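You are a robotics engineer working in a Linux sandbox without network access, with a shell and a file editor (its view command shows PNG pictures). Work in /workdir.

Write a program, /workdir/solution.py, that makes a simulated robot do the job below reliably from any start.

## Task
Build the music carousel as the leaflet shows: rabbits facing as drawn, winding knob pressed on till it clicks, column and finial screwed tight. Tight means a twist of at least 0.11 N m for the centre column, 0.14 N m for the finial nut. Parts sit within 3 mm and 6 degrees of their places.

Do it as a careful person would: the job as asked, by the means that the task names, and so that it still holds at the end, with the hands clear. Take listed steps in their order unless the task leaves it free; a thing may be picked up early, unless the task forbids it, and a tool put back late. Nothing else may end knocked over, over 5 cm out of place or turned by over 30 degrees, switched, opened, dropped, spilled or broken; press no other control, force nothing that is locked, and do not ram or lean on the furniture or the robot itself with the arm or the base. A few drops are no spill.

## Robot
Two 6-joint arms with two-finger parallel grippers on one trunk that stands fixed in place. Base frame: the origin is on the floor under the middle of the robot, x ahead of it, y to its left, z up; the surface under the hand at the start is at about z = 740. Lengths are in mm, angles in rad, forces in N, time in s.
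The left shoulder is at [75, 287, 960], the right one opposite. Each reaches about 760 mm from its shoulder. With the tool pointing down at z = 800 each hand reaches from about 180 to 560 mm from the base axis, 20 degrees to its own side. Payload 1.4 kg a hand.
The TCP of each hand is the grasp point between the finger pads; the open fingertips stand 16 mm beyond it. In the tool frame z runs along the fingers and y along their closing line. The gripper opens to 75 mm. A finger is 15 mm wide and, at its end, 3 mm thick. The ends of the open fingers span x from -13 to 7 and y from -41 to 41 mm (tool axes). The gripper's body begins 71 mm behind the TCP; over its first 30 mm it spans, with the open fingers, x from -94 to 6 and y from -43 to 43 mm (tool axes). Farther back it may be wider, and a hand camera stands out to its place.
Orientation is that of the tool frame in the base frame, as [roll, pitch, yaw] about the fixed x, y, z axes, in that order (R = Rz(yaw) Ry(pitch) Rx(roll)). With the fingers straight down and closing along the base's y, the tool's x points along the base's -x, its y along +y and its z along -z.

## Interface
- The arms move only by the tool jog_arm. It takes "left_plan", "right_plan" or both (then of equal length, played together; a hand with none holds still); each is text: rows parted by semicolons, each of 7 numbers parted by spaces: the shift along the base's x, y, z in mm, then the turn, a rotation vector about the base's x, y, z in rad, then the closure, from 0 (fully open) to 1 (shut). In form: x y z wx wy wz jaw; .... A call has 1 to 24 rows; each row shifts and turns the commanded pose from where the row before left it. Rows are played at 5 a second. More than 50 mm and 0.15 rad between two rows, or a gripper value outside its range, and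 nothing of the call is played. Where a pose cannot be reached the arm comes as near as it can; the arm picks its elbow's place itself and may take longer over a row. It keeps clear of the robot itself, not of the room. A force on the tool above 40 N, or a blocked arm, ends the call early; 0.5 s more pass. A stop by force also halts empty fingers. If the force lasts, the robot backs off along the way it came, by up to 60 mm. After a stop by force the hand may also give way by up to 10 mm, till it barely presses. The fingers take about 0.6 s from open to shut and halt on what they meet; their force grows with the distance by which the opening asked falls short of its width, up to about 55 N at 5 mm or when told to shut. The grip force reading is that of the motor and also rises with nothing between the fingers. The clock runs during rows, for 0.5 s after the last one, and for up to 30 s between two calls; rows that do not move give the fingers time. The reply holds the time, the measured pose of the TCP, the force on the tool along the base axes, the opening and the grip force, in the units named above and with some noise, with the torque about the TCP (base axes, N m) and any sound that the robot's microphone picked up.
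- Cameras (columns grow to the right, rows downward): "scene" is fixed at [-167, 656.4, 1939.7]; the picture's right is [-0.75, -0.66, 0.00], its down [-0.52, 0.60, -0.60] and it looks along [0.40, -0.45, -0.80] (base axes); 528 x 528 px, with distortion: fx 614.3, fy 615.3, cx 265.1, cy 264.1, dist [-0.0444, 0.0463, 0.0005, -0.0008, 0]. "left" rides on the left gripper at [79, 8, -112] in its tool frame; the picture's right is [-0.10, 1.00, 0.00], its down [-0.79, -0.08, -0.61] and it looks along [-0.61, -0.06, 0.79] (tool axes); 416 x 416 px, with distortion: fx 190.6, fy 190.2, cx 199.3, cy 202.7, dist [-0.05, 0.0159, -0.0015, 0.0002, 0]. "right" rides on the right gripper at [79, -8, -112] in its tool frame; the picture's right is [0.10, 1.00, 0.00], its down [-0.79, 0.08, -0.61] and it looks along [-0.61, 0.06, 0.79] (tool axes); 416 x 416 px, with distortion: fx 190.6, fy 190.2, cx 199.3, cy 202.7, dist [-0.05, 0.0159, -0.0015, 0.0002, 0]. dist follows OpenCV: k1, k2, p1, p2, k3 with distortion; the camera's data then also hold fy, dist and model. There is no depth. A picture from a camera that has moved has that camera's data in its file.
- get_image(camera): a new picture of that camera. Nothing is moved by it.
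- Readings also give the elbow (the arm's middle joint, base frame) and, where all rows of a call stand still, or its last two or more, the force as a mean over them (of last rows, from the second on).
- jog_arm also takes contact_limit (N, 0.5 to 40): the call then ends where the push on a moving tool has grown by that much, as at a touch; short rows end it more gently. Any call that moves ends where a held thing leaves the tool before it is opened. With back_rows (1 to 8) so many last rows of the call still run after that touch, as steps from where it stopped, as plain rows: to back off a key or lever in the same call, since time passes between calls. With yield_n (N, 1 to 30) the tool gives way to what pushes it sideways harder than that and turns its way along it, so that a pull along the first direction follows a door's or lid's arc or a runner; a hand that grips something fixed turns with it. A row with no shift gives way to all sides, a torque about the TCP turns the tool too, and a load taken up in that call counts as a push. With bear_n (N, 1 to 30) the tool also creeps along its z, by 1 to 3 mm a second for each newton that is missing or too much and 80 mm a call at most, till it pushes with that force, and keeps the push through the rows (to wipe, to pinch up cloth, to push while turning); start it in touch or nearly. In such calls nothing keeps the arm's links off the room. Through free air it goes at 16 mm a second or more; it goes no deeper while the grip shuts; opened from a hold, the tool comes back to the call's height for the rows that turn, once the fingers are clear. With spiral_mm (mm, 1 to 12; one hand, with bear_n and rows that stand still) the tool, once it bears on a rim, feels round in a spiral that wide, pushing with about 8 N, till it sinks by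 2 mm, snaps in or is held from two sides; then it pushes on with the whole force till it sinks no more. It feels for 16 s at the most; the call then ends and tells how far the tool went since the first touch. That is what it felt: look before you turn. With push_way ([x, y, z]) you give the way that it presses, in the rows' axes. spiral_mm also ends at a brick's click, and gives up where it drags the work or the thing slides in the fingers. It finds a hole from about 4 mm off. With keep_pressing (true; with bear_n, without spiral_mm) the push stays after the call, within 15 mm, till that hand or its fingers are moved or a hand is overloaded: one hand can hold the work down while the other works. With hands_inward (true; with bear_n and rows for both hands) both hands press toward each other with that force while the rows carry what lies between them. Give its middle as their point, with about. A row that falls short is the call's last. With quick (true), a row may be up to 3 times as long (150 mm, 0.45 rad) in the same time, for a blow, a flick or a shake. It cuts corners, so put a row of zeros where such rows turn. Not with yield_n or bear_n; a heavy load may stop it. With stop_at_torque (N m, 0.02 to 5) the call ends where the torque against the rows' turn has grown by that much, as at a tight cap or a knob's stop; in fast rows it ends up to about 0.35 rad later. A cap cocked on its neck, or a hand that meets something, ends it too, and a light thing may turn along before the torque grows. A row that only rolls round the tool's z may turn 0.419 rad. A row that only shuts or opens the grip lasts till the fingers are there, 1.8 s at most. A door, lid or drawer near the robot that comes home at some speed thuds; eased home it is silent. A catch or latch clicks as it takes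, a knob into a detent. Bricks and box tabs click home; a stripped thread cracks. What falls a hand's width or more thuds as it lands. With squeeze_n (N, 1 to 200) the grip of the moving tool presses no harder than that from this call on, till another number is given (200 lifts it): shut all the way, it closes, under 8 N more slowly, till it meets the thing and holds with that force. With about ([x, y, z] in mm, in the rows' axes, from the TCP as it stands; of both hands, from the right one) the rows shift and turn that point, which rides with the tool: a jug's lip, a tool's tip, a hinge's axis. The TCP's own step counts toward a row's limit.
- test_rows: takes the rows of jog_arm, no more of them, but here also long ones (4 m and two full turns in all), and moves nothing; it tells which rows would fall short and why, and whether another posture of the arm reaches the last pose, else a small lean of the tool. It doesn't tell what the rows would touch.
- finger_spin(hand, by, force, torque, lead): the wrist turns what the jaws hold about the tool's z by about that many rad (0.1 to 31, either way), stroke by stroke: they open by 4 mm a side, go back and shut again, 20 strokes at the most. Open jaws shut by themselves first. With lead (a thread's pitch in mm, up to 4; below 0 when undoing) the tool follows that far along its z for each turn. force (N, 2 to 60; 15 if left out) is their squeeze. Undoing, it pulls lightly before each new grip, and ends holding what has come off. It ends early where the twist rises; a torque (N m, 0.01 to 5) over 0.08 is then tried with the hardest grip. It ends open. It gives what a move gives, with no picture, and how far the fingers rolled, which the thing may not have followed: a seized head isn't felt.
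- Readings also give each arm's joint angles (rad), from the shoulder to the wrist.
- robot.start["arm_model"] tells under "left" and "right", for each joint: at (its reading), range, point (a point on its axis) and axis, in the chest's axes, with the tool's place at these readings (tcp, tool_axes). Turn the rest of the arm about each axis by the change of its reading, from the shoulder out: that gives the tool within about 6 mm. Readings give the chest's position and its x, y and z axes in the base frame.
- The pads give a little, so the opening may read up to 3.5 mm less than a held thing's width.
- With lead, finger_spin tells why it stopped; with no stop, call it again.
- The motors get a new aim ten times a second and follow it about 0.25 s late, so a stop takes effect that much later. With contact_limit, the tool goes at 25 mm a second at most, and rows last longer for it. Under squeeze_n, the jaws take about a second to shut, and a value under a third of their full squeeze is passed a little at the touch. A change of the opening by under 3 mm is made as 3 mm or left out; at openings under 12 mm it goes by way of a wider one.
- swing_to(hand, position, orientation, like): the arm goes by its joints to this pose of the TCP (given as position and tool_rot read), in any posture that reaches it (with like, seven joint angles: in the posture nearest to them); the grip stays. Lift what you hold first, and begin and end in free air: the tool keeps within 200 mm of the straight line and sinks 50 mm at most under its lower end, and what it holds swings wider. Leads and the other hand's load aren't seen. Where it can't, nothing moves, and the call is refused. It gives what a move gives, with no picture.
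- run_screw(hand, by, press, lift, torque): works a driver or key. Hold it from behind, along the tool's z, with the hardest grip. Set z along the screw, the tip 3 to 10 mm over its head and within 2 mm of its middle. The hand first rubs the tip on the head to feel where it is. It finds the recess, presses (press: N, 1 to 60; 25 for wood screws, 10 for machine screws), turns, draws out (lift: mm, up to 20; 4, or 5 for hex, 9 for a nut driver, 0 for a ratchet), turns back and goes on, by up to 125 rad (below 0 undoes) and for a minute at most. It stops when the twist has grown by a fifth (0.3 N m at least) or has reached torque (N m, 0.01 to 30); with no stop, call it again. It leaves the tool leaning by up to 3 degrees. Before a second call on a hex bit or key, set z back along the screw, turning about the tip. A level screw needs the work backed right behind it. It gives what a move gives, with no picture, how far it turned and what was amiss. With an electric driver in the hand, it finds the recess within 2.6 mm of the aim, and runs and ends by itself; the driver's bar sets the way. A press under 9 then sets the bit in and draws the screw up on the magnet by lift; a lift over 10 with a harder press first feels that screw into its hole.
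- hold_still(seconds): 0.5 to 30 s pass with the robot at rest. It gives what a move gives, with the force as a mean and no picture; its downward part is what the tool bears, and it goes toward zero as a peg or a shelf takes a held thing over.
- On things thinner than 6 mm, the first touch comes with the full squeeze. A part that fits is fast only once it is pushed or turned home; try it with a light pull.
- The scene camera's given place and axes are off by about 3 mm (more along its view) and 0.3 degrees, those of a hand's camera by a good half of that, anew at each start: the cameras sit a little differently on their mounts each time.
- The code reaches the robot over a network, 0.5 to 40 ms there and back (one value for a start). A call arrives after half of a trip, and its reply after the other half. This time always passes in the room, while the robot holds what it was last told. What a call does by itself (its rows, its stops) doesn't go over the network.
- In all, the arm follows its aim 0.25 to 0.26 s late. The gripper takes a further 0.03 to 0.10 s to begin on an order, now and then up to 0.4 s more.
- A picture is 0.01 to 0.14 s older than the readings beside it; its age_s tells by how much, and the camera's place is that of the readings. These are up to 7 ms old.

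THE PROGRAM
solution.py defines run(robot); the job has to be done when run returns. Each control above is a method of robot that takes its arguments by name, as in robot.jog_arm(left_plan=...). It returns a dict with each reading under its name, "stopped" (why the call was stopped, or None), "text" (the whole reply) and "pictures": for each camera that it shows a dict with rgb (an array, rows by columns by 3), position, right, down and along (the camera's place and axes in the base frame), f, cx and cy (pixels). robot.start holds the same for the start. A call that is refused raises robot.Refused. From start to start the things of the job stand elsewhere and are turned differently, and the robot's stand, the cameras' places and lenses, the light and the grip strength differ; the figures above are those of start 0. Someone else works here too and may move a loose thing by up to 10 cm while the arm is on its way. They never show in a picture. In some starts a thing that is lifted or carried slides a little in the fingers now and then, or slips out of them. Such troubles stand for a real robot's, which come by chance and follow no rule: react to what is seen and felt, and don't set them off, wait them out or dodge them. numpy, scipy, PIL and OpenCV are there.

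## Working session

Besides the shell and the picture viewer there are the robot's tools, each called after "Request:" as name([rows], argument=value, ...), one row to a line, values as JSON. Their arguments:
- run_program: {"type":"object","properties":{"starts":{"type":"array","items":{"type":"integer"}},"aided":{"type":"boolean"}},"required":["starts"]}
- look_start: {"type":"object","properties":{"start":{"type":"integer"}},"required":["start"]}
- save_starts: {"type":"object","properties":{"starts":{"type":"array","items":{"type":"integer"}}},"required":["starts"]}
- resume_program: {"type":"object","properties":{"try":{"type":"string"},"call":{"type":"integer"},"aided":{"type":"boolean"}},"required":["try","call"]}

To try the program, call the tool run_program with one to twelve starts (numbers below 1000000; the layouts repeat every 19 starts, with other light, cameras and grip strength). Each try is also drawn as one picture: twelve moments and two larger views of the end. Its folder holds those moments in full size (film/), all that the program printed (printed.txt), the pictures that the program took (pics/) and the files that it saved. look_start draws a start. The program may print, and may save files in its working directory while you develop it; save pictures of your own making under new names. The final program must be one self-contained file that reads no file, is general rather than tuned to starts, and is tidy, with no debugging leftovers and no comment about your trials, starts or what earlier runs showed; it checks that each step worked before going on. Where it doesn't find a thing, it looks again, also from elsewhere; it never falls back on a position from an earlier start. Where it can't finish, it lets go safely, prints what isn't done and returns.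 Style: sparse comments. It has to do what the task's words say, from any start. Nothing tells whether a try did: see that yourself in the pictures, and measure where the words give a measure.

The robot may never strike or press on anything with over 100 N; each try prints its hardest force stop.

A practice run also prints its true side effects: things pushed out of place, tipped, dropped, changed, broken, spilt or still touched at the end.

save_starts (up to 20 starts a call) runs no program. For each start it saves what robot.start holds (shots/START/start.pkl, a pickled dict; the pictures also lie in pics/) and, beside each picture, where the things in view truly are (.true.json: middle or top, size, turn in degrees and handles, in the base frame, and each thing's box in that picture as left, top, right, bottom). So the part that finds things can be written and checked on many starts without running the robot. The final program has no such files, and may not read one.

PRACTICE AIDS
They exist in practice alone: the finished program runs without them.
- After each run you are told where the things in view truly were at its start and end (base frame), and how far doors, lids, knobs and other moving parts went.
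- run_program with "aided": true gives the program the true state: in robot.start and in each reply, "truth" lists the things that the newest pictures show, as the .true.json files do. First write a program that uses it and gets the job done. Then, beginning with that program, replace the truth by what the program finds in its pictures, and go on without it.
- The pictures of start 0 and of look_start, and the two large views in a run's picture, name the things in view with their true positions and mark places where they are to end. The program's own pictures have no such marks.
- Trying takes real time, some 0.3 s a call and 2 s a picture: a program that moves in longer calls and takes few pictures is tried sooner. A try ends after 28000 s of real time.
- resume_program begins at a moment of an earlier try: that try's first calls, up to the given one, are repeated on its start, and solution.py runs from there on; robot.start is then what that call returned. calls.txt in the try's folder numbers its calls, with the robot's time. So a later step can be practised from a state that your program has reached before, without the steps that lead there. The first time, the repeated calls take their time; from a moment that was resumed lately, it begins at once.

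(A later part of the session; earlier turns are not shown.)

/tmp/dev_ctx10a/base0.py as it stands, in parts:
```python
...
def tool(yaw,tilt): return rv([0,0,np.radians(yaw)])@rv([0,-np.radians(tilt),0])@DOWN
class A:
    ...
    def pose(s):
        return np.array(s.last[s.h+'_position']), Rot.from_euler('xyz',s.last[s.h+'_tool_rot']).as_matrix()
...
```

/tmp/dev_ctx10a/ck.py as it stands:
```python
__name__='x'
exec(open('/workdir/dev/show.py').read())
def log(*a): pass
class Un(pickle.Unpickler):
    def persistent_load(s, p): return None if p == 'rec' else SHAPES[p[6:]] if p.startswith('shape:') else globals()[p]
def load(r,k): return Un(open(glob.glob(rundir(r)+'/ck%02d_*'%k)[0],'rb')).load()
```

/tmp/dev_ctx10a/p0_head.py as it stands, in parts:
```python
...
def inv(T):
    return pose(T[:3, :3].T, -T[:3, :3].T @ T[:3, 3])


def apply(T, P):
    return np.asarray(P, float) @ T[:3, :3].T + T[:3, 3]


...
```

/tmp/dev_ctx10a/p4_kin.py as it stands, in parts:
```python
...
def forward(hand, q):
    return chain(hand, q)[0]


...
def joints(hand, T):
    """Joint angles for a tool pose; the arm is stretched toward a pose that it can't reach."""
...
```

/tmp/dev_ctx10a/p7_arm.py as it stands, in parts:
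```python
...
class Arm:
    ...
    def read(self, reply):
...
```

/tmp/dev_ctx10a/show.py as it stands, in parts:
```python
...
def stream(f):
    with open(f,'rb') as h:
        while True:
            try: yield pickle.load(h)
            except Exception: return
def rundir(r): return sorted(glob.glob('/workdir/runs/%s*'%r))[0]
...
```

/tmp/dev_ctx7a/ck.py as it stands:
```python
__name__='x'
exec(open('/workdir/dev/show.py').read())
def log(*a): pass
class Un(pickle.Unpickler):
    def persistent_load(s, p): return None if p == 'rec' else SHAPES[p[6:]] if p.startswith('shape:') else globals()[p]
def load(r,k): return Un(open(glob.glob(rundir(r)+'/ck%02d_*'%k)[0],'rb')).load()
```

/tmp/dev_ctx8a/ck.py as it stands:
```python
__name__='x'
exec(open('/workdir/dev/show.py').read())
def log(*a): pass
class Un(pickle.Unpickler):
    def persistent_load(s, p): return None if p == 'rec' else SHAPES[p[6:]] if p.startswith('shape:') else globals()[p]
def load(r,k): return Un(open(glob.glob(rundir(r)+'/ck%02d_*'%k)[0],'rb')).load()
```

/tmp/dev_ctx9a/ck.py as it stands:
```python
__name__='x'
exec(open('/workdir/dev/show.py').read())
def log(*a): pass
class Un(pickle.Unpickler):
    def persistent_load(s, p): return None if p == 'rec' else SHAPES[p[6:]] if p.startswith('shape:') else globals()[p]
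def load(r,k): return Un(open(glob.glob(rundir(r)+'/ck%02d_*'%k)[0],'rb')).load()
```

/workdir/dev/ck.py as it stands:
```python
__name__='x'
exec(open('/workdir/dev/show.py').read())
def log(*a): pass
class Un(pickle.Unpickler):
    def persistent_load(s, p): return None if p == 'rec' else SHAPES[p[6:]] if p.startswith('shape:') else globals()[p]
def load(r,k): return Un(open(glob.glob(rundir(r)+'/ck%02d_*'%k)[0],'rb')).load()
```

```bash
cd /workdir && cat dev/show.py | head -60; cat dev/p4_kin.py; ls runs/031_start119 | head -50; ls runs/031_start119/film
```

```text
# show.py RUN scale cols crop(0/1) n n n-m ... : pictures with the fitted model drawn in
exec(open('/workdir/dev/lib.py').read())
def stream(f):
    with open(f,'rb') as h:
        while True:
            try: yield pickle.load(h)
            except Exception: return
def rundir(r): return sorted(glob.glob('/workdir/runs/%s*'%r))[0]
def picture(p): return p if np.ndim(p['rgb'])==3 else dict(p,rgb=cv2.imdecode(p['rgb'],1))
def gripper(hand,a):
    s=SIDE[hand]; return [(finger_shape(k,k!=s),a['tool']@at(0,k*a['opening']/2)) for k in (-1,1)]+[(palm_shape(s),a['tool'])]
if __name__=='__main__':
    d=rundir(sys.argv[1]); sc=float(sys.argv[2]); cols=int(sys.argv[3]); crop=int(sys.argv[4]); want=set()
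    for x in sys.argv[5:]: want|=set(range(int(x.split('-')[0]),int(x.split('-')[-1])+1))
    calls={c[0]:c for c in stream(d+'/calls.pkl') if c[0] in want}; obs={o[0]:o for o in stream(d+'/obs.pkl') if o[0] in want and o[1] in calls[o[0]][3].get('pictures',{})}; ims=[]
    for n in sorted(obs):
        _,hand,before,cam,st,dt=obs[n]; v=View(picture(calls[n][3]['pictures'][hand]))
        items=[(SHAPES[k],T) for k,T,_,_ in st['things']]; m=len(items)
        if hand!='scene': items+=gripper(hand,st['arms'][hand])
        e=Edges(v,cam,items,range(m),3); off,w=e.match(v,e.uv,2)
        if os.environ.get('RAW'): e=e.subset(np.arange(0)); w=off=np.zeros(0)
        a=overlay(v,e,w=w*(np.abs(off)<1.1),sc=sc,flip=hand!='scene')
        if hand=='scene': a=cv2.resize(a,(int(416*sc),)*2)
        if crop: a=a[int(160*sc):int(360*sc),int(115*sc):int(315*sc)].copy() if hand!='left' else a[int(160*sc):int(360*sc),int(100*sc):int(300*sc)].copy()
        cv2.putText(a,str(n),(4,16),0,0.55,(0,255,255),2); ims.append(a)
    cv2.imwrite('/workdir/v/a.png',tile(ims,cols)); print(sorted(obs))
# ---------------------------------------------------------------- arm geometry

SIDE = {"left": -1, "right": 1}
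FOREARM = np.hypot(245, 60)
LOW = np.array([-2.5, -1.45, 0.45, -1.45, -1.45, -1.98])
HIGH = np.array([2.5, 1.97, 2.97, 1.45, 1.45, 1.98])
STIFFNESS = np.array([80.0, 80, 80, 10, 10, 10]) * 1000
MASSES = (0.0, 1.47, 0.98, 0.47, 0.40, 0.75)


def tool_axes(yaw, tilt):
    """Fingers down, leaning forward by tilt, the camera behind them."""
    return rot([0, 0, yaw]) @ rot([0, np.pi - tilt, 0])


def chain(hand, q):
    """The tool's pose, and the joints' points and axes."""
    p, R = np.array([60, -300 * SIDE[hand], 960.0]), np.eye(3)
    points, axes = [], []
    for angle, k, link in zip(q, (2, 1, 1, 1, 0, 2),
                              ([20, 0, 0], [0, 0, 264], [-60, 0, 245], [0, 0, 74], [0, 0, 0], [44, 0, 166.3])):
        points.append(p)
        axes.append(R[:, k])
        R = R @ rot(np.eye(3)[k] * angle)
        p = p + R @ link
    return pose(R, p), np.array(points), np.array(axes)


def forward(hand, q):
    return chain(hand, q)[0]


def jacobian(hand, q, point=None):
    T, points, axes = chain(hand, q)
    return np.vstack([np.cross(axes, (T[:3, 3] if point is None else point) - points).T, axes.T])


def joints(hand, T):
    """Joint angles for a tool pose; the arm is stretched toward a pose that it can't reach."""
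    c = apply(T, [-44, 0, -166.3]) - [60, -300 * SIDE[hand], 960]
    heading = np.arctan2(c[1], c[0])
    M = rot([0, 0, -heading]) @ T[:3, :3]
    pitch = np.arctan2(M[0, 2], M[2, 2]) % (2 * np.pi)
    r, h = np.hypot(c[0], c[1]) - 20 - 74 * np.sin(pitch), c[2] - 74 * np.cos(pitch)
    bend = np.arccos(np.clip((r * r + h * h - 264 ** 2 - FOREARM ** 2) / (2 * 264 * FOREARM), -1, 1))
    shoulder = np.arctan2(r, h) - np.arctan2(FOREARM * np.sin(bend), 264 + FOREARM * np.cos(bend))
    elbow = bend + np.arctan2(60, 245)
    M = rot([0, -pitch, 0]) @ M
    sway = np.arctan2(-M[1, 2], M[2, 2])
    M = rot([-sway, 0, 0]) @ M
    return np.array([heading, shoulder, elbow, pitch - shoulder - elbow, sway, np.arctan2(M[1, 0], M[0, 0])])


def reach(hand, T, point=(0, 0, 0)):
    """Joint angles within their range. Where the arm falls short, the tool leans outward about its point."""
    q, pivot = joints(hand, T), at(*apply(T, point))
    step = pivot @ pose(rot([0.01 * np.sin(q[0]), -0.01 * np.cos(q[0]), 0]), np.zeros(3)) @ inv(pivot)
    for _ in range(70):
        if q[2] >= LOW[2] and q[3] <= HIGH[3]:
            break
        T = step @ T
        q = joints(hand, T)
    return np.clip(q, LOW, HIGH)


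def weight_torques(hand, q):
    T, points, axes = chain(hand, q)
    ends = np.vstack([points, apply(T, [-44, 0, -20])])
    middles = (ends[:-1] + ends[1:]) / 2
    return np.array([sum(axes[j] @ np.cross(middles[k] - points[j], [0, 0, -0.00981 * MASSES[k]])
                         for k in range(j, 6)) for j in range(6)])


calls.pkl
calls.txt
ck00_4.pkl
ck01_30.pkl
ck02_52.pkl
ck03_74.pkl
ck04_97.pkl
ck05_123.pkl
ck06_146.pkl
ck07_175.pkl
ck08_211.pkl
ck09_240.pkl
ck10_344.pkl
ck11_369.pkl
ck12_393.pkl
ck13_418.pkl
ck14_733.pkl
ck15_774.pkl
ck16_807.pkl
ck17_834.pkl
ck98_1440.pkl
film
film.png
log.txt
obs.pkl
pics
printed.txt
solution.py
00_0s.png
01_70s.png
02_168s.png
03_346s.png
04_677s.png
05_886s.png
06_1284s.png
07_1732s.png
08_2212s.png
09_2453s.png
10_2789s.png
11_3023s.png
```

```bash
cd /workdir && cat > /tmp/a1.py <<'EOF'
exec(open('/workdir/dev/ck.py').read())
np.set_printoptions(precision=2,suppress=True,linewidth=200)
d=rundir('031_start119')
for c in stream(d+'/calls.pkl'):
    if 486<=c[0]<=495 or 516<=c[0]<=522:
        h='right' if c[0]<500 else 'left'
        r=c[3]
        if c[1]=='get_image': print(c[0],'img'); continue
        print(c[0],np.array(r[h+'_position']),np.array(r[h+'_joint angles']),np.array(r[h+'_contact_force']),np.array(r[h+'_moment']),len(c[2].get(h+'_plan','').split(';')), c[4][h][0][:3,3].round())
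EOF
python /tmp/a1.py; python dev/show.py 031_start119 1.2 3 0 486 489 497 515 518 522
```

```text
486 img
487 [ 406.7 -128.3  858.7] [0.09 0.7  0.   1.66 0.92 0.86 1.1 ] [-1.8  1.2  0.3] [-0.07 -0.1   0.04] 24 [ 398. -120.  829.]
488 [ 400.6 -119.8  836.4] [0.09 0.81 0.   1.67 0.91 0.76 1.23] [-0.6 -0.1  1.8] [-0.03  0.02 -0.01] 9 [ 398. -120.  829.]
489 img
490 [ 402.2 -115.7  832.6] [0.09 0.83 0.   1.67 0.89 0.72 1.23] [-0.9  0.4  5.2] [-0.47  0.04  0.06] 5 [ 399. -120.  815.]
491 [ 403.2 -115.9  832.2] [0.09 0.84 0.   1.67 0.89 0.72 1.23] [-0.2 -0.8  7.8] [-0.53  0.04  0.04] 4 [ 398. -119.  814.]
492 [ 402.7 -115.2  832.5] [0.09 0.84 0.   1.66 0.89 0.72 1.23] [-1.  -1.2  7.2] [-0.53  0.06  0.01] 4 [ 398. -119.  814.]
493 [ 403.2 -114.9  833.6] [0.09 0.84 0.   1.67 0.89 0.71 1.23] [0.8 0.6 2. ] [-0.1   0.03 -0.01] 2 [ 401. -116.  830.]
494 [ 403.6 -115.   834.1] [0.09 0.84 0.   1.66 0.89 0.7  1.23] [ 1.1 -0.3  3.2] [-0.28  0.01  0.04] 2 [ 401. -116.  830.]
495 [ 402.5 -115.6  877.3] [0.09 0.74 0.   1.64 1.02 0.71 1.23] [ 0.6 -0.4 -1.1] [ 0.   -0.01  0.03] 7 [ 405. -115.  886.]
516 img
517 [ 409.4 -100.8  819.9] [ 0.8   0.77  0.    1.5   0.29  1.26 -0.5 ] [ 0.1 -0.7 -4. ] [-0.17 -0.05  0.01] 5 [ 415. -106.  840.]
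518 img
519 [355.9   9.5 948.7] [0.51 0.43 0.   1.57 0.83 0.96 0.37] [ 2.5 -0.7  0.9] [ 0.04 -0.02  0.01] 24 [306.  92. 833.]
520 [306.7  92.7 875.2] [0.17 0.42 0.   2.28 0.46 0.58 1.41] [-1.8  0.2  1.3] [0.02 0.01 0.01] 24 [306.  92. 833.]
521 [305.3  92.9 830.1] [0.17 0.58 0.   2.3  0.28 0.58 1.41] [ 1.5 -0.5 -1.8] [ 0.03 -0.03 -0.02] 4 [306.  92. 833.]
522 img
[486, 489, 497, 518, 522]
```

View /workdir/v/a.png

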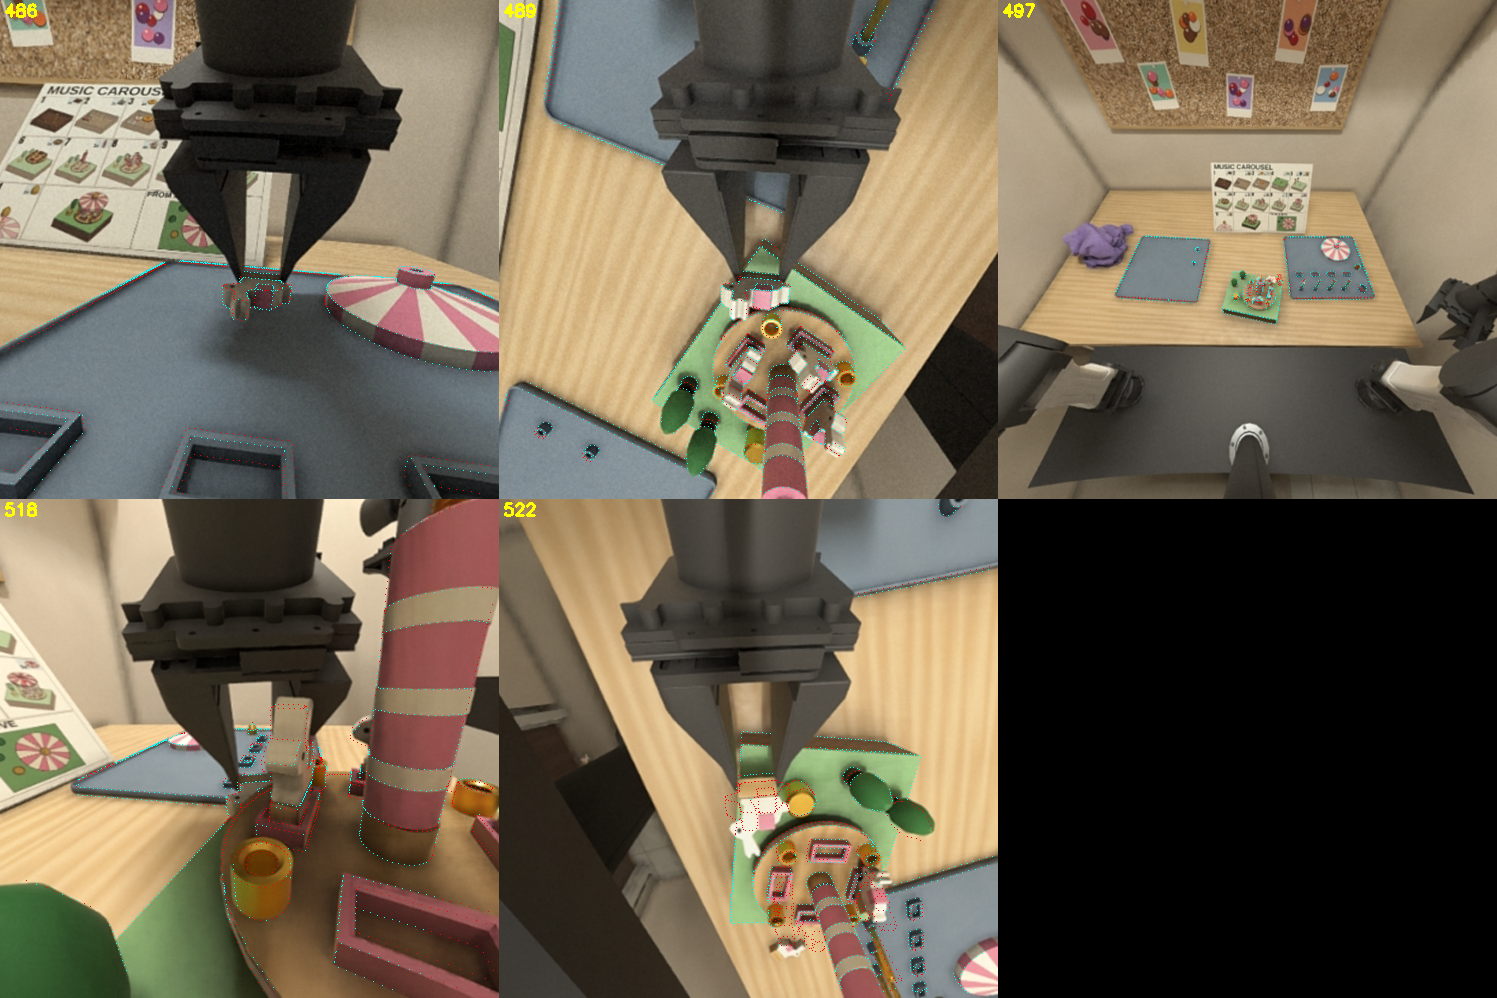

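```bash
cd /workdir && python - <<'EOF'
import cv2,numpy as np
ims=[]
for f in ('04_677s','06_1284s','07_1732s','09_2453s'):
    a=cv2.imread('runs/031_start119/film/%s.png'%f); print(a.shape)
    h=a.shape[0]; ims.append(cv2.resize(a[int(.38*h):int(.78*h),int(.35*h):int(.85*h)],(750,600),interpolation=cv2.INTER_CUBIC))
cv2.imwrite('v/a.png',np.vstack([np.hstack(ims[:2]),np.hstack(ims[2:])]))
EOF
```

```text
(400, 640, 3)
(400, 640, 3)
(400, 640, 3)
(400, 640, 3)
```

View /workdir/v/a.png

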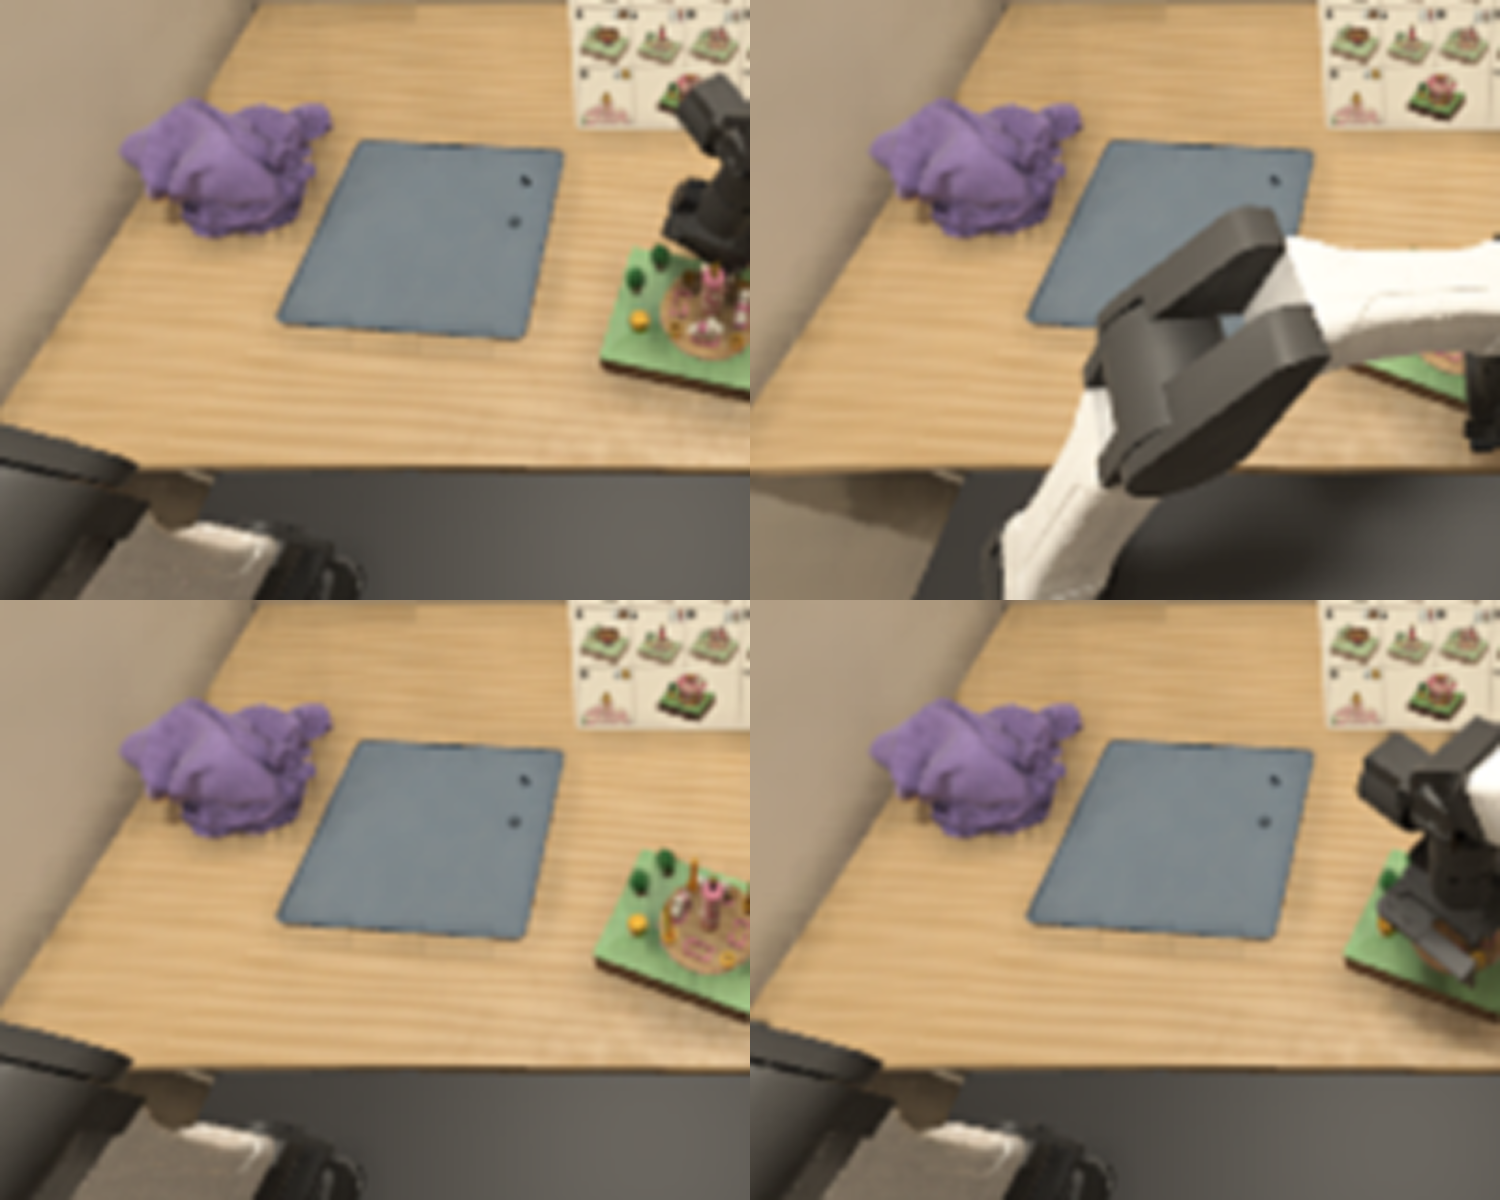

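```bash
cd /workdir && python - <<'EOF'
import cv2,numpy as np
ims=[]
for f in ('04_677s','06_1284s','07_1732s','09_2453s'):
    a=cv2.imread('runs/031_start119/film/%s.png'%f)
    ims.append(cv2.resize(a[120:280,300:500],(600,480),interpolation=cv2.INTER_CUBIC))
cv2.imwrite('v/a.png',np.vstack([np.hstack(ims[:2]),np.hstack(ims[2:])]))
EOF
```

```text
(no output)
```

View /workdir/v/a.png

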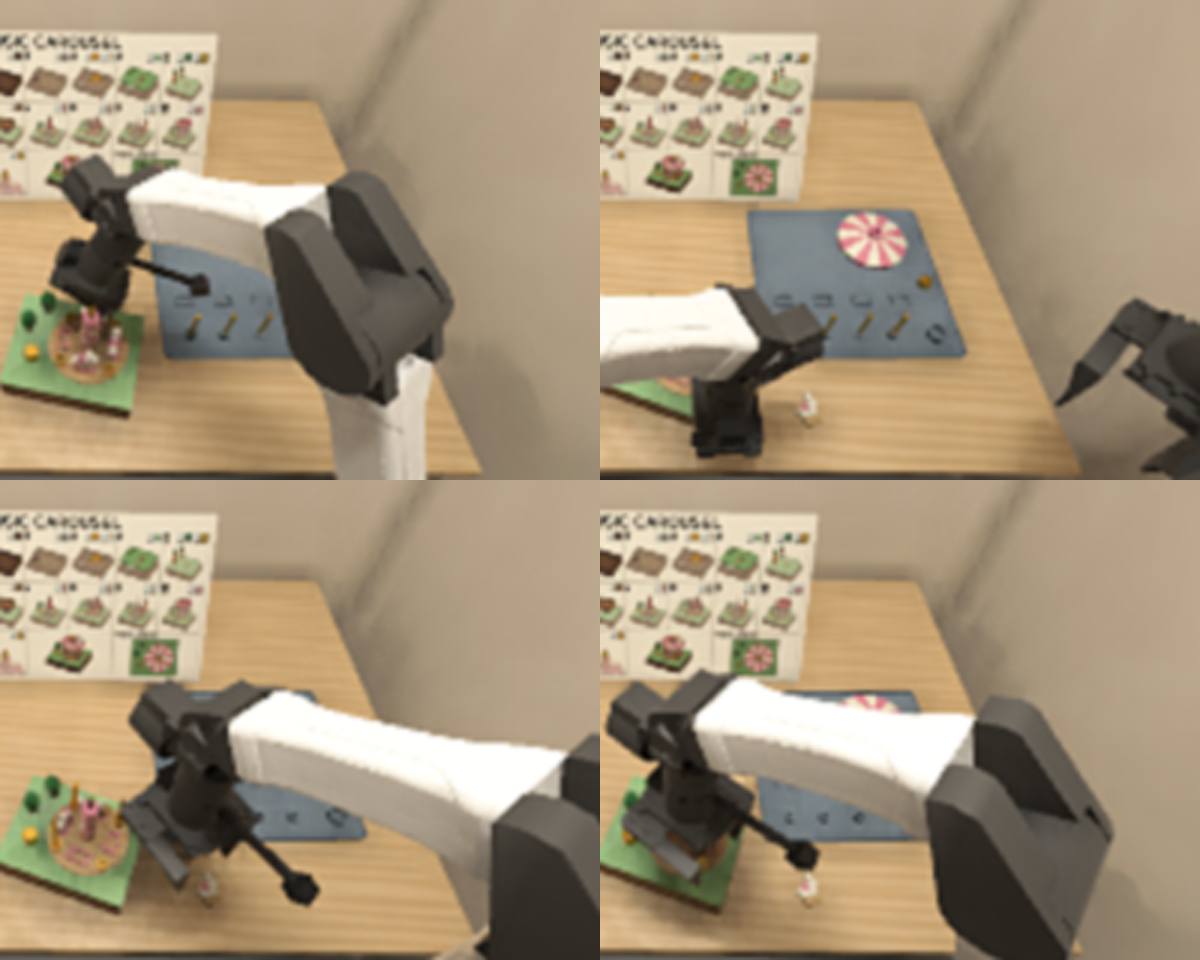

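```bash
cd /workdir && cat > /tmp/a2.py <<'EOF'
exec(open('/workdir/dev/ck.py').read())
np.set_printoptions(precision=1,suppress=True,linewidth=200)
d=rundir('031_start119')
obs={o[0]:o for o in stream(d+'/obs.pkl') if 480<o[0]<525}
calls={c[0]:c for c in stream(d+'/calls.pkl') if 480<c[0]<525}
for n,h in ((489,'right'),(514,'left'),(516,'left'),(518,'left')):
    st=obs[n][4]; a=st['arms'][h]; tool=a['tool']
    print(n,'tool',tool[:3,3],'cam',a['cam'][:3,3],'mount',a['mount'][:3,3])
    for k,T,_,_ in st['things']:
        if k=='column':
            print('  col',T[:3,3],'axis in tool',[apply(inv(tool)@T,[0,0,z]) for z in (0,35,71,95)])
        if k=='rabbit': print('  rab in tool',apply(inv(tool)@T,[5,0,45]))
# blocked pose at 491
st=obs[489][4]; a=st['arms']['right']
r=calls[491][3]; R=Rotation.from_euler('xyz',r['right_tool_rot']).as_matrix(); q=joints('right',pose(R,r['right_position']))
off=joints('right',a['tool'])-a['q']; tool=forward('right',q+off)
for k,T,_,_ in st['things']:
    if k=='column': print('491 col in tool',[apply(inv(tool)@T,[0,0,z]) for z in (0,35,71,95)])
print(calls[519][2])
EOF
python /tmp/a2.py
```

```text
489 tool [ 396.8 -118.   837.8] cam [ 400.6 -150.4  968.4] mount [  77.9   -6.6 -109.6]
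  col [342.7 -30.9 819.1] axis in tool [array([ 51.6, -21.9,  87.9]), array([ 78.1, -21.5,  65. ]), array([105.4, -21.2,  41.5]), array([123.6, -21. ,  25.8])]
  rab in tool [ 85.9 -55.7  76.8]
  rab in tool [ 55.  -35.9  41.9]
  rab in tool [66.9 11.2 56.1]
  rab in tool [ 35.6   5.9 -11.7]
514 tool [405.7 -88.9 805.3] cam [376.1  37.1 852.3] mount [  77.6    5.9 -113.6]
  col [342.8 -30.5 819.1] axis in tool [array([ 51.8, -44.5, -53.8]), array([ 31.4, -44.6, -82.2]), array([  10.5,  -44.8, -111.5]), array([  -3.5,  -44.8, -131. ])]
  rab in tool [ 42.4 -79.7 -87.1]
  rab in tool [  5.6 -56.8 -60.6]
  rab in tool [ 22.6 -11.2 -73.4]
  rab in tool [33.7  3.9 -9.8]
516 tool [406.3 -88.7 805.6] cam [376.2  37.2 852.9] mount [  77.6    5.9 -113.6]
  col [342.8 -30.5 819.2] axis in tool [array([ 52.1, -44.9, -53.5]), array([ 31.8, -44.9, -82. ]), array([  11. ,  -45. , -111.4]), array([  -2.9,  -45.1, -130.9])]
  rab in tool [ 42.9 -80.  -87. ]
  rab in tool [  6.  -57.2 -60.5]
  rab in tool [ 22.8 -11.5 -73.1]
  rab in tool [ 36.5   4.7 -11.1]
518 tool [402.  -83.8 809.2] cam [373.1  40.9 860. ] mount [  77.6    5.9 -113.6]
  col [342.8 -30.5 819.1] axis in tool [array([ 51.1, -42.2, -45.4]), array([ 31.6, -42.8, -74.4]), array([  11.6,  -43.3, -104.3]), array([  -1.8,  -43.7, -124.3])]
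  rab in tool [ 43.  -77.8 -78.7]
  rab in tool [  5.1 -55.  -53.5]
  rab in tool [ 22.   -9.4 -66.2]
  rab in tool [ 37.1   4.7 -10.5]
491 col in tool [array([ 48.8, -26.8,  84.9]), array([ 76.3, -26.4,  63.2]), array([104.5, -26. ,  40.9]), array([123.3, -25.7,  26. ])]
{'left_plan': '-3.900 4.200 3.800 0.020 0.017 -0.002 1.000;-0.200 0.200 19.700 -0.000 0.000 -0.000 1.000;-0.300 0.200 19.700 -0.000 0.000 -0.000 1.000;-0.300 0.300 19.600 -0.001 0.000 -0.000 1.000;-0.300 0.300 19.600 0.000 -0.000 -0.000 1.000;-0.300 0.400 19.600 0.000 -0.000 -0.000 1.000;-0.300 0.300 19.500 0.000 -0.000 -0.000 1.000;-0.300 0.300 14.200 0.008 0.007 -0.000 1.000;-0.100 2.400 0.100 -0.002 0.008 0.006 1.000;-0.700 2.000 1.700 -0.005 0.009 0.011 1.000;-0.800 3.000 -1.300 -0.003 0.021 0.019 1.000;-1.200 4.000 -1.600 -0.004 0.028 0.026 1.000;-1.600 5.100 -1.900 -0.005 0.037 0.033 1.000;-2.100 6.100 -2.300 -0.006 0.044 0.041 1.000;-2.600 6.900 -2.300 -0.006 0.050 0.047 1.000;-3.100 7.600 -2.400 -0.007 0.058 0.054 1.000;-3.600 8.200 -2.300 -0.008 0.064 0.060 1.000;-4.100 8.700 -2.200 -0.008 0.070 0.066 1.000;-4.700 9.000 -1.800 -0.008 0.075 0.071 1.000;-5.000 9.100 -1.500 -0.008 0.080 0.076 1.000;-5.400 9.200 -1.100 -0.008 0.084 0.079 1.000;-5.600 9.000 -0.600 -0.008 0.087 0.083 1.000;-5.800 8.900 -0.100 -0.008 0.091 0.085 1.000;-5.700 8.600 0.300 -0.007 0.093 0.087 1.000'}
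```

```bash
cd /workdir && awk -F'[][ ]' '$2>=450 && $2<=640' runs/031_start120/log.txt | grep -v "settle\|  guess" | cut -c1-170 | head -90
```

```text
[450 717s] >> jog_arm stopped in row 18 (right hand): the held thing left the tool; the commanded pose is now the measured one ['heard: thud', 'stopped in row 18 (right h
[450 717s] TROUBLE the rabbit has slipped out
[455 727s] check case 415.57 341.19
[455 727s] check base tray 258.09 249.57
[455 727s] check top tray 377.72 345.31
[457 731s] guesses [(array([ 437., -213.,  752.]), 95), (array([ 437., -213.,  752.]), 95), (array([ 437., -213.,  752.]), 95)]
[463 748s] sighted rabbit (array([ 437.71, -212.81,  750.13]), np.float64(90.43745338286703))
[463 748s] way rabbit 19.33 right [-15.    0.5   0.9   1.5   0.9   0.2  -1. ] [-15.5  -0.    1.2   0.9   1.1  -0.2   1.1]
[466 786s] seen rabbit 0.7 113.31 0.96
[473 794s] align [-2.   -1.05  0.25]
[476 798s] align [-1.44 -1.53  2.27]
[479 801s] align [-1.34 -0.4   0.51]
[481 803s] grip 23.0 24.2 [ 2.57  0.55  1.06 -0.25  0.27 -1.22] 0.77
[483 806s] held 0.74 115.86 [ 2.74  0.05  1.01  0.06  0.81 -0.39] 23.0
[486 817s] held 0.88 115.87 [ 2.74  0.11  0.85  0.09  1.15 -0.45] 23.0
[488 819s] align [0.6  0.66 1.66]
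[492 823s] align [0.93 0.09 1.  ]
[495 826s] align [ 0.83 -0.48  0.03]
[496 829s] entered [0.27 0.43 3.67] level 13
[498 830s] down [-1.22  0.3   1.67] 0.86 (array([ -0.02,   0.04, -89.38]), 0.76)
[508 852s] sighted rabbit (array([ 515.85, -211.77,  749.89]), np.float64(89.30061362611583))
[508 852s] way rabbit 12.48 right [34.   0.3  0.9  1.5  0.7  0.6  1.4] [-55.5   0.1   0.8   2.1   0.6  -0.9   1.3]
[510 880s] seen rabbit 0.77 159.33 0.84
[515 886s] align [-1.48 -0.62 -0.69]
[517 887s] align [-0.03 -0.24 -0.62]
[519 889s] grip 23.0 24.2 [ 3.43  0.74 -0.72  0.58 -0.41  0.03] 0.68
[521 892s] held 0.64 158.32 [ 3.62  0.23 -0.73  0.6  -0.01  0.9 ] 23.0
[524 900s] held 0.74 153.94 [ 3.76  0.32 -0.79  0.71  0.12  0.49] 23.0
[526 903s] align [ 0.15  0.64 -0.2 ]
[527 907s] entered [-2.16 -0.46  3.27] level 13
[529 908s] down [-1.04  0.97  3.34] 0.65 (array([-0.14,  0.01,  0.16]), 0.85)
[532 911s] align [0.93 0.48 1.12]
[535 914s] align [ 0.58  0.46 -0.28]
[536 918s] entered [0.04 0.87 3.66] level 5.34
[537 922s] jiggled [0.55 0.95 3.93]
[538 922s] down [0.1  1.37 4.01] 0.64 (array([-0.11, -0.  ,  0.32]), 0.86)
[543 927s] align [-0.32  0.56  0.05]
[544 930s] entered [ 0.32 -1.13  4.11] level 6.01
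[545 934s] jiggled [2.71 0.52 3.87]
[546 934s] down [1.35 1.01 4.2 ] 0.63 (array([-0.09,  0.  ,  0.32]), 0.86)
[551 939s] align [-1.23  0.87 -0.48]
[554 942s] align [ 0.69 -0.23  0.56]
[555 946s] entered [0.74 3.21 4.45] level 6.2
[556 949s] jiggled [1.25 2.97 4.53]
[557 949s] down [1.58 3.57 4.78] 0.62 (array([-0.05, -0.01,  0.09]), 0.9)
[562 955s] align [-0.57  0.94  0.92]
[564 957s] align [-0.25  0.    0.13]
[565 961s] entered [2.55 1.68 4.06] level 6.78
[566 964s] jiggled [2.51 0.67 4.35]
[567 964s] down [2.05 1.14 4.6 ] 0.63 (array([-0.06, -0.02, -0.09]), 0.86)
[572 970s] align [-0.87  0.78  0.69]
[574 972s] align [0.35 0.43 0.51]
[575 975s] entered [1.41 1.29 4.21] level 6.6
[576 979s] jiggled [2.15 0.77 4.01]
[577 979s] down [1.49 1.41 4.32] 0.63 (array([-0.06, -0.03, -0.14]), 0.85)
[582 984s] align [1.11 0.95 2.53]
[586 988s] align [-0.27  0.64 -0.31]
[587 992s] entered [ 2.87 -1.07  3.81] level 6.32
[588 995s] jiggled [4.01 1.51 4.19]
[589 995s] down [2.84 2.76 4.29] 0.62 (array([-0.07, -0.05, -0.17]), 0.86)
[594 1001s] align [-1.74  0.29 -0.02]
[597 1004s] align [ 0.89 -0.09 -0.24]
[598 1007s] entered [0.81 3.89 4.14] level 6.29
[599 1011s] jiggled [2.78 1.6  4.14]
[600 1011s] down [2.24 1.84 4.45] 0.63 (array([-0.06, -0.07, -0.12]), 0.87)
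[603 1015s] TROUBLE the rabbit doesn't go in
[606 1022s] check case 446.45 364.13
[606 1022s] check base tray 257.83 250.16
[606 1022s] check top tray 385.01 357.93
[608 1027s] guesses [(array([314., -96., 806.]), 103), (array([314., -96., 806.]), 103), (array([314., -96., 806.]), 103)]
[614 1044s] sighted rabbit (array([320.64, -92.59, 811.82]), np.float64(3.334357132594666))
[614 1044s] way rabbit 4.55 left [24.3 -1.1  0.9  1.2  1.  -0.4 -1.5] [21.  -0.7  0.6  1.5  0.7  0.3  0.5]
[618 1075s] seen rabbit 0.68 137.04 0.98
[623 1081s] align [-0.43 -1.37  3.23]
[625 1083s] align [ 0.47 -0.7  -1.14]
[627 1086s] grip 9.2 10 [-0.11 -0.71  1.73  0.45 -0.19  0.32] 0.25
[629 1089s] held 0.44 92.22 [-0.3  -0.34  1.79  0.45 -0.56 -0.1 ] 9.2
[632 1100s] held 0.48 83.89 [-0.25 -0.26  1.72  0.35 -0.51  0.42] 9.2
[636 1105s]   stays rabbit 21.58 39.65 95.26 [ 2.61  0.96  2.67 -1.05  3.    3.57]
[636 1105s] align [-0.01 -0.28  0.36]
[637 1109s] entered [-1.01  1.16  4.47] level 7
[638 1112s] jiggled [-0.29  0.28  4.72]
[639 1112s]   stays rabbit 26.42 28.01 75.29 [-4.06  0.91  2.93 -1.3  -8.37  5.17]
[639 1112s] down [-1.32  1.65  6.95] 0.39 (array([-1.99,  0.22,  0.14]), 0.57)
```

```bash
cd /workdir && awk -F'[][ ]' '$2>=380 && $2<=470' runs/031_start121/log.txt | grep -v "settle\|  guess" | cut -c1-170 | head -40; echo; awk -F'[][ ]' '$2>=90 && $2<=330' runs/031_start122/log.txt | grep -v "settle\|guesses \[\]" | cut -c1-170 | head -90
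```

```text
[383 612s] align [-0.86  0.03  0.84]
[385 615s] grip 9.2 10 [-0.26 -0.11 -0.03  0.15 -0.22  1.11] 0.5
[386 617s] TROUBLE the rabbit has slipped out
[390 625s] check case 516.71 244.04
[390 625s] check base tray 435.0 397.52
[390 625s] check top tray 457.05 418.22
[392 629s] guesses [(array([ 465., -260.,  768.]), 0), (array([ 466., -260.,  768.]), 0), (array([ 466., -260.,  768.]), 0)]
[398 646s] sighted rabbit (array([ 465.31, -259.79,  768.06]), np.float64(1.79517830502314))
[398 646s] way rabbit 4.3 right [20.   0.2  0.7  1.7  0.8  0.4  1.7] [20.7  0.7  0.4  1.9  0.5  0.1  0.4]
[400 668s] seen rabbit 0.78 123.66 0.85
[404 673s] align [-0.55  0.45  1.  ]
[406 676s] grip 9.2 10 [ 0.69 -0.43 -1.34  0.17 -0.75  0.31] 0.49
[408 678s] held 0.54 110.67 [ 0.69 -0.66 -1.33  0.68 -0.81 -0.69] 9.2
[411 686s] held 0.47 95.56 [ 0.45 -0.41 -1.27  0.46 -1.29 -0.25] 9.2
[415 691s] align [-0.81  0.35  0.49]
[417 693s] align [-0.15  0.12 -0.09]
[418 697s] entered [1.22 0.67 4.01] level 7
[419 700s] jiggled [1.59 0.51 3.91]
[420 700s] down [ 0.28 -0.16  5.76] 0.46 (array([-0.59,  2.7 ,  3.31]), 0.62)
[425 706s] align [-0.94  1.26  2.02]
[428 710s] align [0.06 0.66 1.1 ]
[429 713s] entered [ 0.07  0.21 -0.3 ] level 7
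[430 713s] down [ 0.45 -0.09  1.32] 0.43 (array([-0.4 ,  2.57,  2.63]), 0.61)
[434 719s] placed rabbit [-0.01 -0.16 -0.11  1.18 -0.37 -0.46] 0.66 97.83 0.68
[434 719s] ==== step 12 mount rabbit real 1467
[434 719s] way rabbit 4.89 right [-14.    0.2   0.8   1.6   0.8   0.2  -1.5] [-13.9   0.5   0.7   1.4   1.   -0.3   1.8]
[437 728s] seen rabbit 0.77 89.14 0.84
[440 733s] align [0.53 0.97 0.39]
[442 736s] grip 9.2 10 [-0.43  0.05 -0.29  0.1  -0.06  0.05] 0.63
[444 739s] held 0.65 88.56 [-0.56  0.05 -0.36 -0.01 -0.35  0.07] 9.2
[448 753s] SLID rabbit 5.5
[448 753s] held 0.69 101.98 [-2.19  0.39  4.44 -0.31 -0.93 -0.11] 9.2
[452 758s] align [-0.68  0.62 -0.65]
[456 762s] align [ 0.97  1.19 -1.88]
[459 766s] align [-0.39 -0.25 -0.31]
[460 770s] entered [0.2  0.72 1.27] level 7
[461 770s] down [ 0.95 -0.23  3.4 ] 0.7 (array([-1.6 , -1.1 ,  3.22]), 0.56)
[466 775s] align [-1.78  0.6  -0.17]
[470 780s] align [-0.39  0.52 -0.12]

[93 133s] align [0.77 0.12 0.59]
[95 135s] grip 24.9 25.7 [ 0.15  0.38 -0.29 -0.25  0.06  0.14] 0.8
[97 137s] held 0.63 355.64 [ 0.13  0.32 -0.22 -0.2  -0.03  0.23] 24.9
[98 141s] >> jog_arm stopped in row 11 (right hand): the held thing left the tool; the commanded pose is now the measured one ['stopped in row 11 (right hand): the held t
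[98 141s] TROUBLE the deck has slipped out
[103 151s] check case 294.28 251.21
[103 151s] check base tray 294.48 249.06
[103 151s] check top tray 1072.72 907.27
[105 157s] poor base tray 281.35 124.12
[105 157s]   stays base tray 124.12 122.75 280.28 [ 0.16 -0.11 -0.   -0.    0.   -0.18]
[105 157s] guesses [(array([556., -68., 753.]), 0), (array([564., -77., 753.]), 0)]
[111 172s]   guess [548. -70. 743.] 13 112 1158.01 1029.86 [0.64 0.39 0.65] [0.44 0.1  0.09]
[111 172s]   guess [544. -62. 740.] 10 106 901.72 823.0 [0.94 0.31 0.57] [0.56 0.08 0.09]
[111 172s]   guess [549. -60. 739.] 10 -73 897.44 795.42 [0.97 0.32 0.64] [0.49 0.1  0.08]
[111 172s] sighted deck False
[141 275s] guesses [(array([535., -86., 753.]), 0)]
[147 293s] poor base tray 269.92 120.9
[147 293s]   stays base tray 120.9 120.92 269.18 [ 0.01  0.03 -0.   -0.    0.   -0.02]
[149 298s]   guess [525. -76. 737.] 12 -94 1400.06 1289.76 [1.11 0.76 0.86] [0.54 0.17 0.12]
[149 298s]   guess [534. -71. 742.] 7 94 1423.94 1470.6 [1.07 0.75 1.23] [0.53 0.22 0.59]
[149 298s]   guess [539. -80. 742.] 12 -99 1433.14 1285.79 [0.91 0.66 0.8 ] [0.47 0.15 0.07]
[149 298s] sighted deck False
[165 363s] poor base tray 200.91 88.14
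[165 363s]   stays base tray 88.14 87.11 201.79 [-0.04  0.37 -0.   -0.    0.    0.17]
[165 363s] guesses [(array([509.,  60., 759.]), 6)]
[172 382s]   guess [509.  60. 729.] 6 -89 0.0 0.0 [] [0. 0. 0.]
[172 382s] sighted deck False
[175 404s] poor base tray 192.05 75.75
[175 404s]   stays base tray 75.75 76.23 192.05 [ 0.3   0.33 -0.   -0.    0.    0.21]
[181 422s] guesses [(array([568., -38., 753.]), 0), (array([572., -33., 753.]), 0)]
[189 443s]   guess [557.  -9. 756.] 9 16 2312.28 1977.59 [0.73 0.55 0.68] [0.2  0.03 0.14]
[189 443s]   guess [552. -56. 747.] 15 118 883.06 726.35 [0.12 0.58 0.87] [0.35 0.18 0.1 ]
[189 443s]   guess [544. -64. 747.] 11 104 925.3 686.12 [0.42 0.23 0.54] [0.42 0.03 0.07]
[189 443s] sighted deck False
[193 467s] guesses [(array([572., -13., 753.]), 0)]
[201 488s]   guess [558. -13. 752.] 11 20 2319.14 2064.32 [0.55 0.91 0.86] [0.04 0.24 0.1 ]
[201 488s]   guess [558. -13. 761.] 10 114 2411.77 2058.05 [0.76 0.61 0.53] [0.25 0.06 0.07]
[201 488s]   guess [580. -41. 758.] 10 134 1745.03 1406.84 [0.32 0.59 0.5 ] [0.08 0.14 0.08]
[201 488s] sighted deck False
[208 521s] guesses [(array([ 532., -162.,  851.]), 18)]
[214 536s]   guess [ 504. -107.  840.] 16 -92 2222.82 1496.74 [0.2  0.29 0.22] [0.03 0.2  0.03]
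[214 536s] sighted deck False
[236 599s] TROUBLE the deck can't be found
[239 606s] check case 295.99 253.6
[239 606s] check base tray 290.66 245.94
[239 606s] check top tray 1081.41 910.93
[241 612s] guesses [(array([555., -45., 753.]), 0), (array([555., -27., 753.]), 0)]
[247 626s]   guess [564.  -8. 759.] 9 -65 2450.78 2211.56 [0.79 0.81 0.62] [0.29 0.23 0.06]
[247 626s]   guess [573. -45. 748.] 10 109 1035.45 819.28 [-0.07  0.82  0.93] [0.27 0.19 0.06]
[247 626s]   guess [552. -56. 744.] 15 114 1221.74 1148.71 [0.53 0.79 0.79] [0.48 0.3  0.08]
[247 626s] sighted deck False
[249 644s] poor base tray 275.24 122.04
[249 644s]   stays base tray 122.04 123.12 276.72 [ 0.05 -0.03  0.   -0.    0.   -0.06]
[256 670s] guesses [(array([526., -10., 753.]), 0)]
[262 682s]   guess [576. -29. 760.] 6 -175 3163.44 2940.49 [0.8  0.93 0.89] [0.28 0.27 0.18]
[262 682s]   guess [550.   7. 754.] 8 105 2573.87 2299.05 [0.68 0.9  0.65] [0.19 0.26 0.05]
[262 682s] sighted deck (array([575.71, -29.24, 759.89]), np.float64(5.834313972304669))
[262 682s] way deck 11.47 right [32.5  0.6  1.1  0.9  0.7  0.4  0.6] [35.  -0.3  0.8  1.5  1.1 -0.6 -1.9]
[264 697s] poor base tray 305.28 92.04
[264 697s]   stays base tray 92.04 90.85 299.0 [-0.05  0.3  -0.   -0.    0.   -0.03]
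[264 697s] seen deck 0.02 390.44 -0.58
[264 697s]   stays deck 8.63 54.68 403.74 [-1.87 -2.92 -0.3   0.11 -0.08 -4.79]
[264 697s] TROUBLE the deck isn't where it was
[267 706s] check case 299.24 256.66
[267 706s] check base tray 325.82 258.4
[267 706s] check top tray 1079.43 911.73
[270 714s] guesses [(array([550., -31., 753.]), 0), (array([563., -44., 753.]), 0), (array([575., -33., 760.]), 5)]
[276 727s]   guess [549. -33. 773.] 8 -177 2911.73 2594.73 [0.93 0.32 0.7 ] [0.41 0.01 0.14]
[276 727s]   guess [558.  -6. 762.] 8 -62 2271.25 1920.73 [0.84 0.52 0.37] [0.27 0.11 0.08]
[276 727s]   guess [543. -47. 749.] 7 101 1796.39 1653.68 [1.02 0.36 0.63] [0.47 0.06 0.15]
[276 727s] sighted deck (array([549.08, -32.85, 772.52]), np.float64(7.583803718305349))
[276 727s] way deck 5.68 right [24.4  0.6  1.2  0.8  1.   0.4  0.7] [21.  -0.2  0.7  1.6  0.9 -0.4 -1.8]
[278 745s] seen deck 0.17 365.67 -0.04
[278 745s]   stays deck 62.65 57.21 365.11 [-0.36  0.61  0.14 -0.57  0.4  -0.45]
[278 745s] TROUBLE the deck isn't where it was
[281 754s] check case 299.25 257.81
[281 754s] check base tray 324.91 257.83
[281 754s] check top tray 1079.59 912.52
[284 762s] guesses [(array([568., -48., 753.]), 0), (array([549., -31., 772.]), 13), (array([555., -34., 753.]), 0)]
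[290 775s]   guess [549. -26. 768.] 12 -179 3098.15 2918.4 [0.78 0.69 1.06] [0.34 0.2  0.32]
[290 775s]   guess [557.  -4. 754.] 8 -168 2512.69 2228.03 [0.74 0.56 0.79] [0.26 0.06 0.15]
[290 775s]   guess [535. -28. 772.] 15 -93 3950.3 3807.31 [1.21 0.91 0.87] [0.59 0.31 0.15]
[290 775s] sighted deck (array([535.28, -27.96, 771.51]), np.float64(15.28603380355042))
[290 775s] way deck 3.97 right [15.5  0.6  1.2  0.8  0.9  0.3  0. ] [21.  -0.2  0.5  1.8  0.5 -0.3 -0.9]
[292 793s] poor base tray 229.35 89.07
[292 793s]   stays base tray 89.07 89.06 229.35 [ 0.04 -0.09 -0.   -0.    0.    0.  ]
[292 793s] seen deck 0.0 376.4 0.46
[292 793s]   moved deck 1.38 205.66 356.85 [ -8.14 -16.09   1.64  -1.51   0.89   0.79]
[297 799s] align [-1.03  1.64 -0.88]
[300 801s] align [-1.22  0.35 -0.01]
```

```bash
cd /workdir && RAW=1 python dev/show.py 031_start122 1.1 3 0 103 105 107 109 111 292
```

```text
Traceback (most recent call last):
  File "/workdir/dev/show.py", line 26, in <module>
    cv2.imwrite('/workdir/v/a.png',tile(ims,cols)); print(sorted(obs))
                                   ~~~~^^^^^^^^^^
  File "<string>", line 12, in tile
ValueError: all the input array dimensions except for the concatenation axis must match exactly, but along dimension 0, the array at index 0 has size 457 and the array at index 1 has size 458
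```

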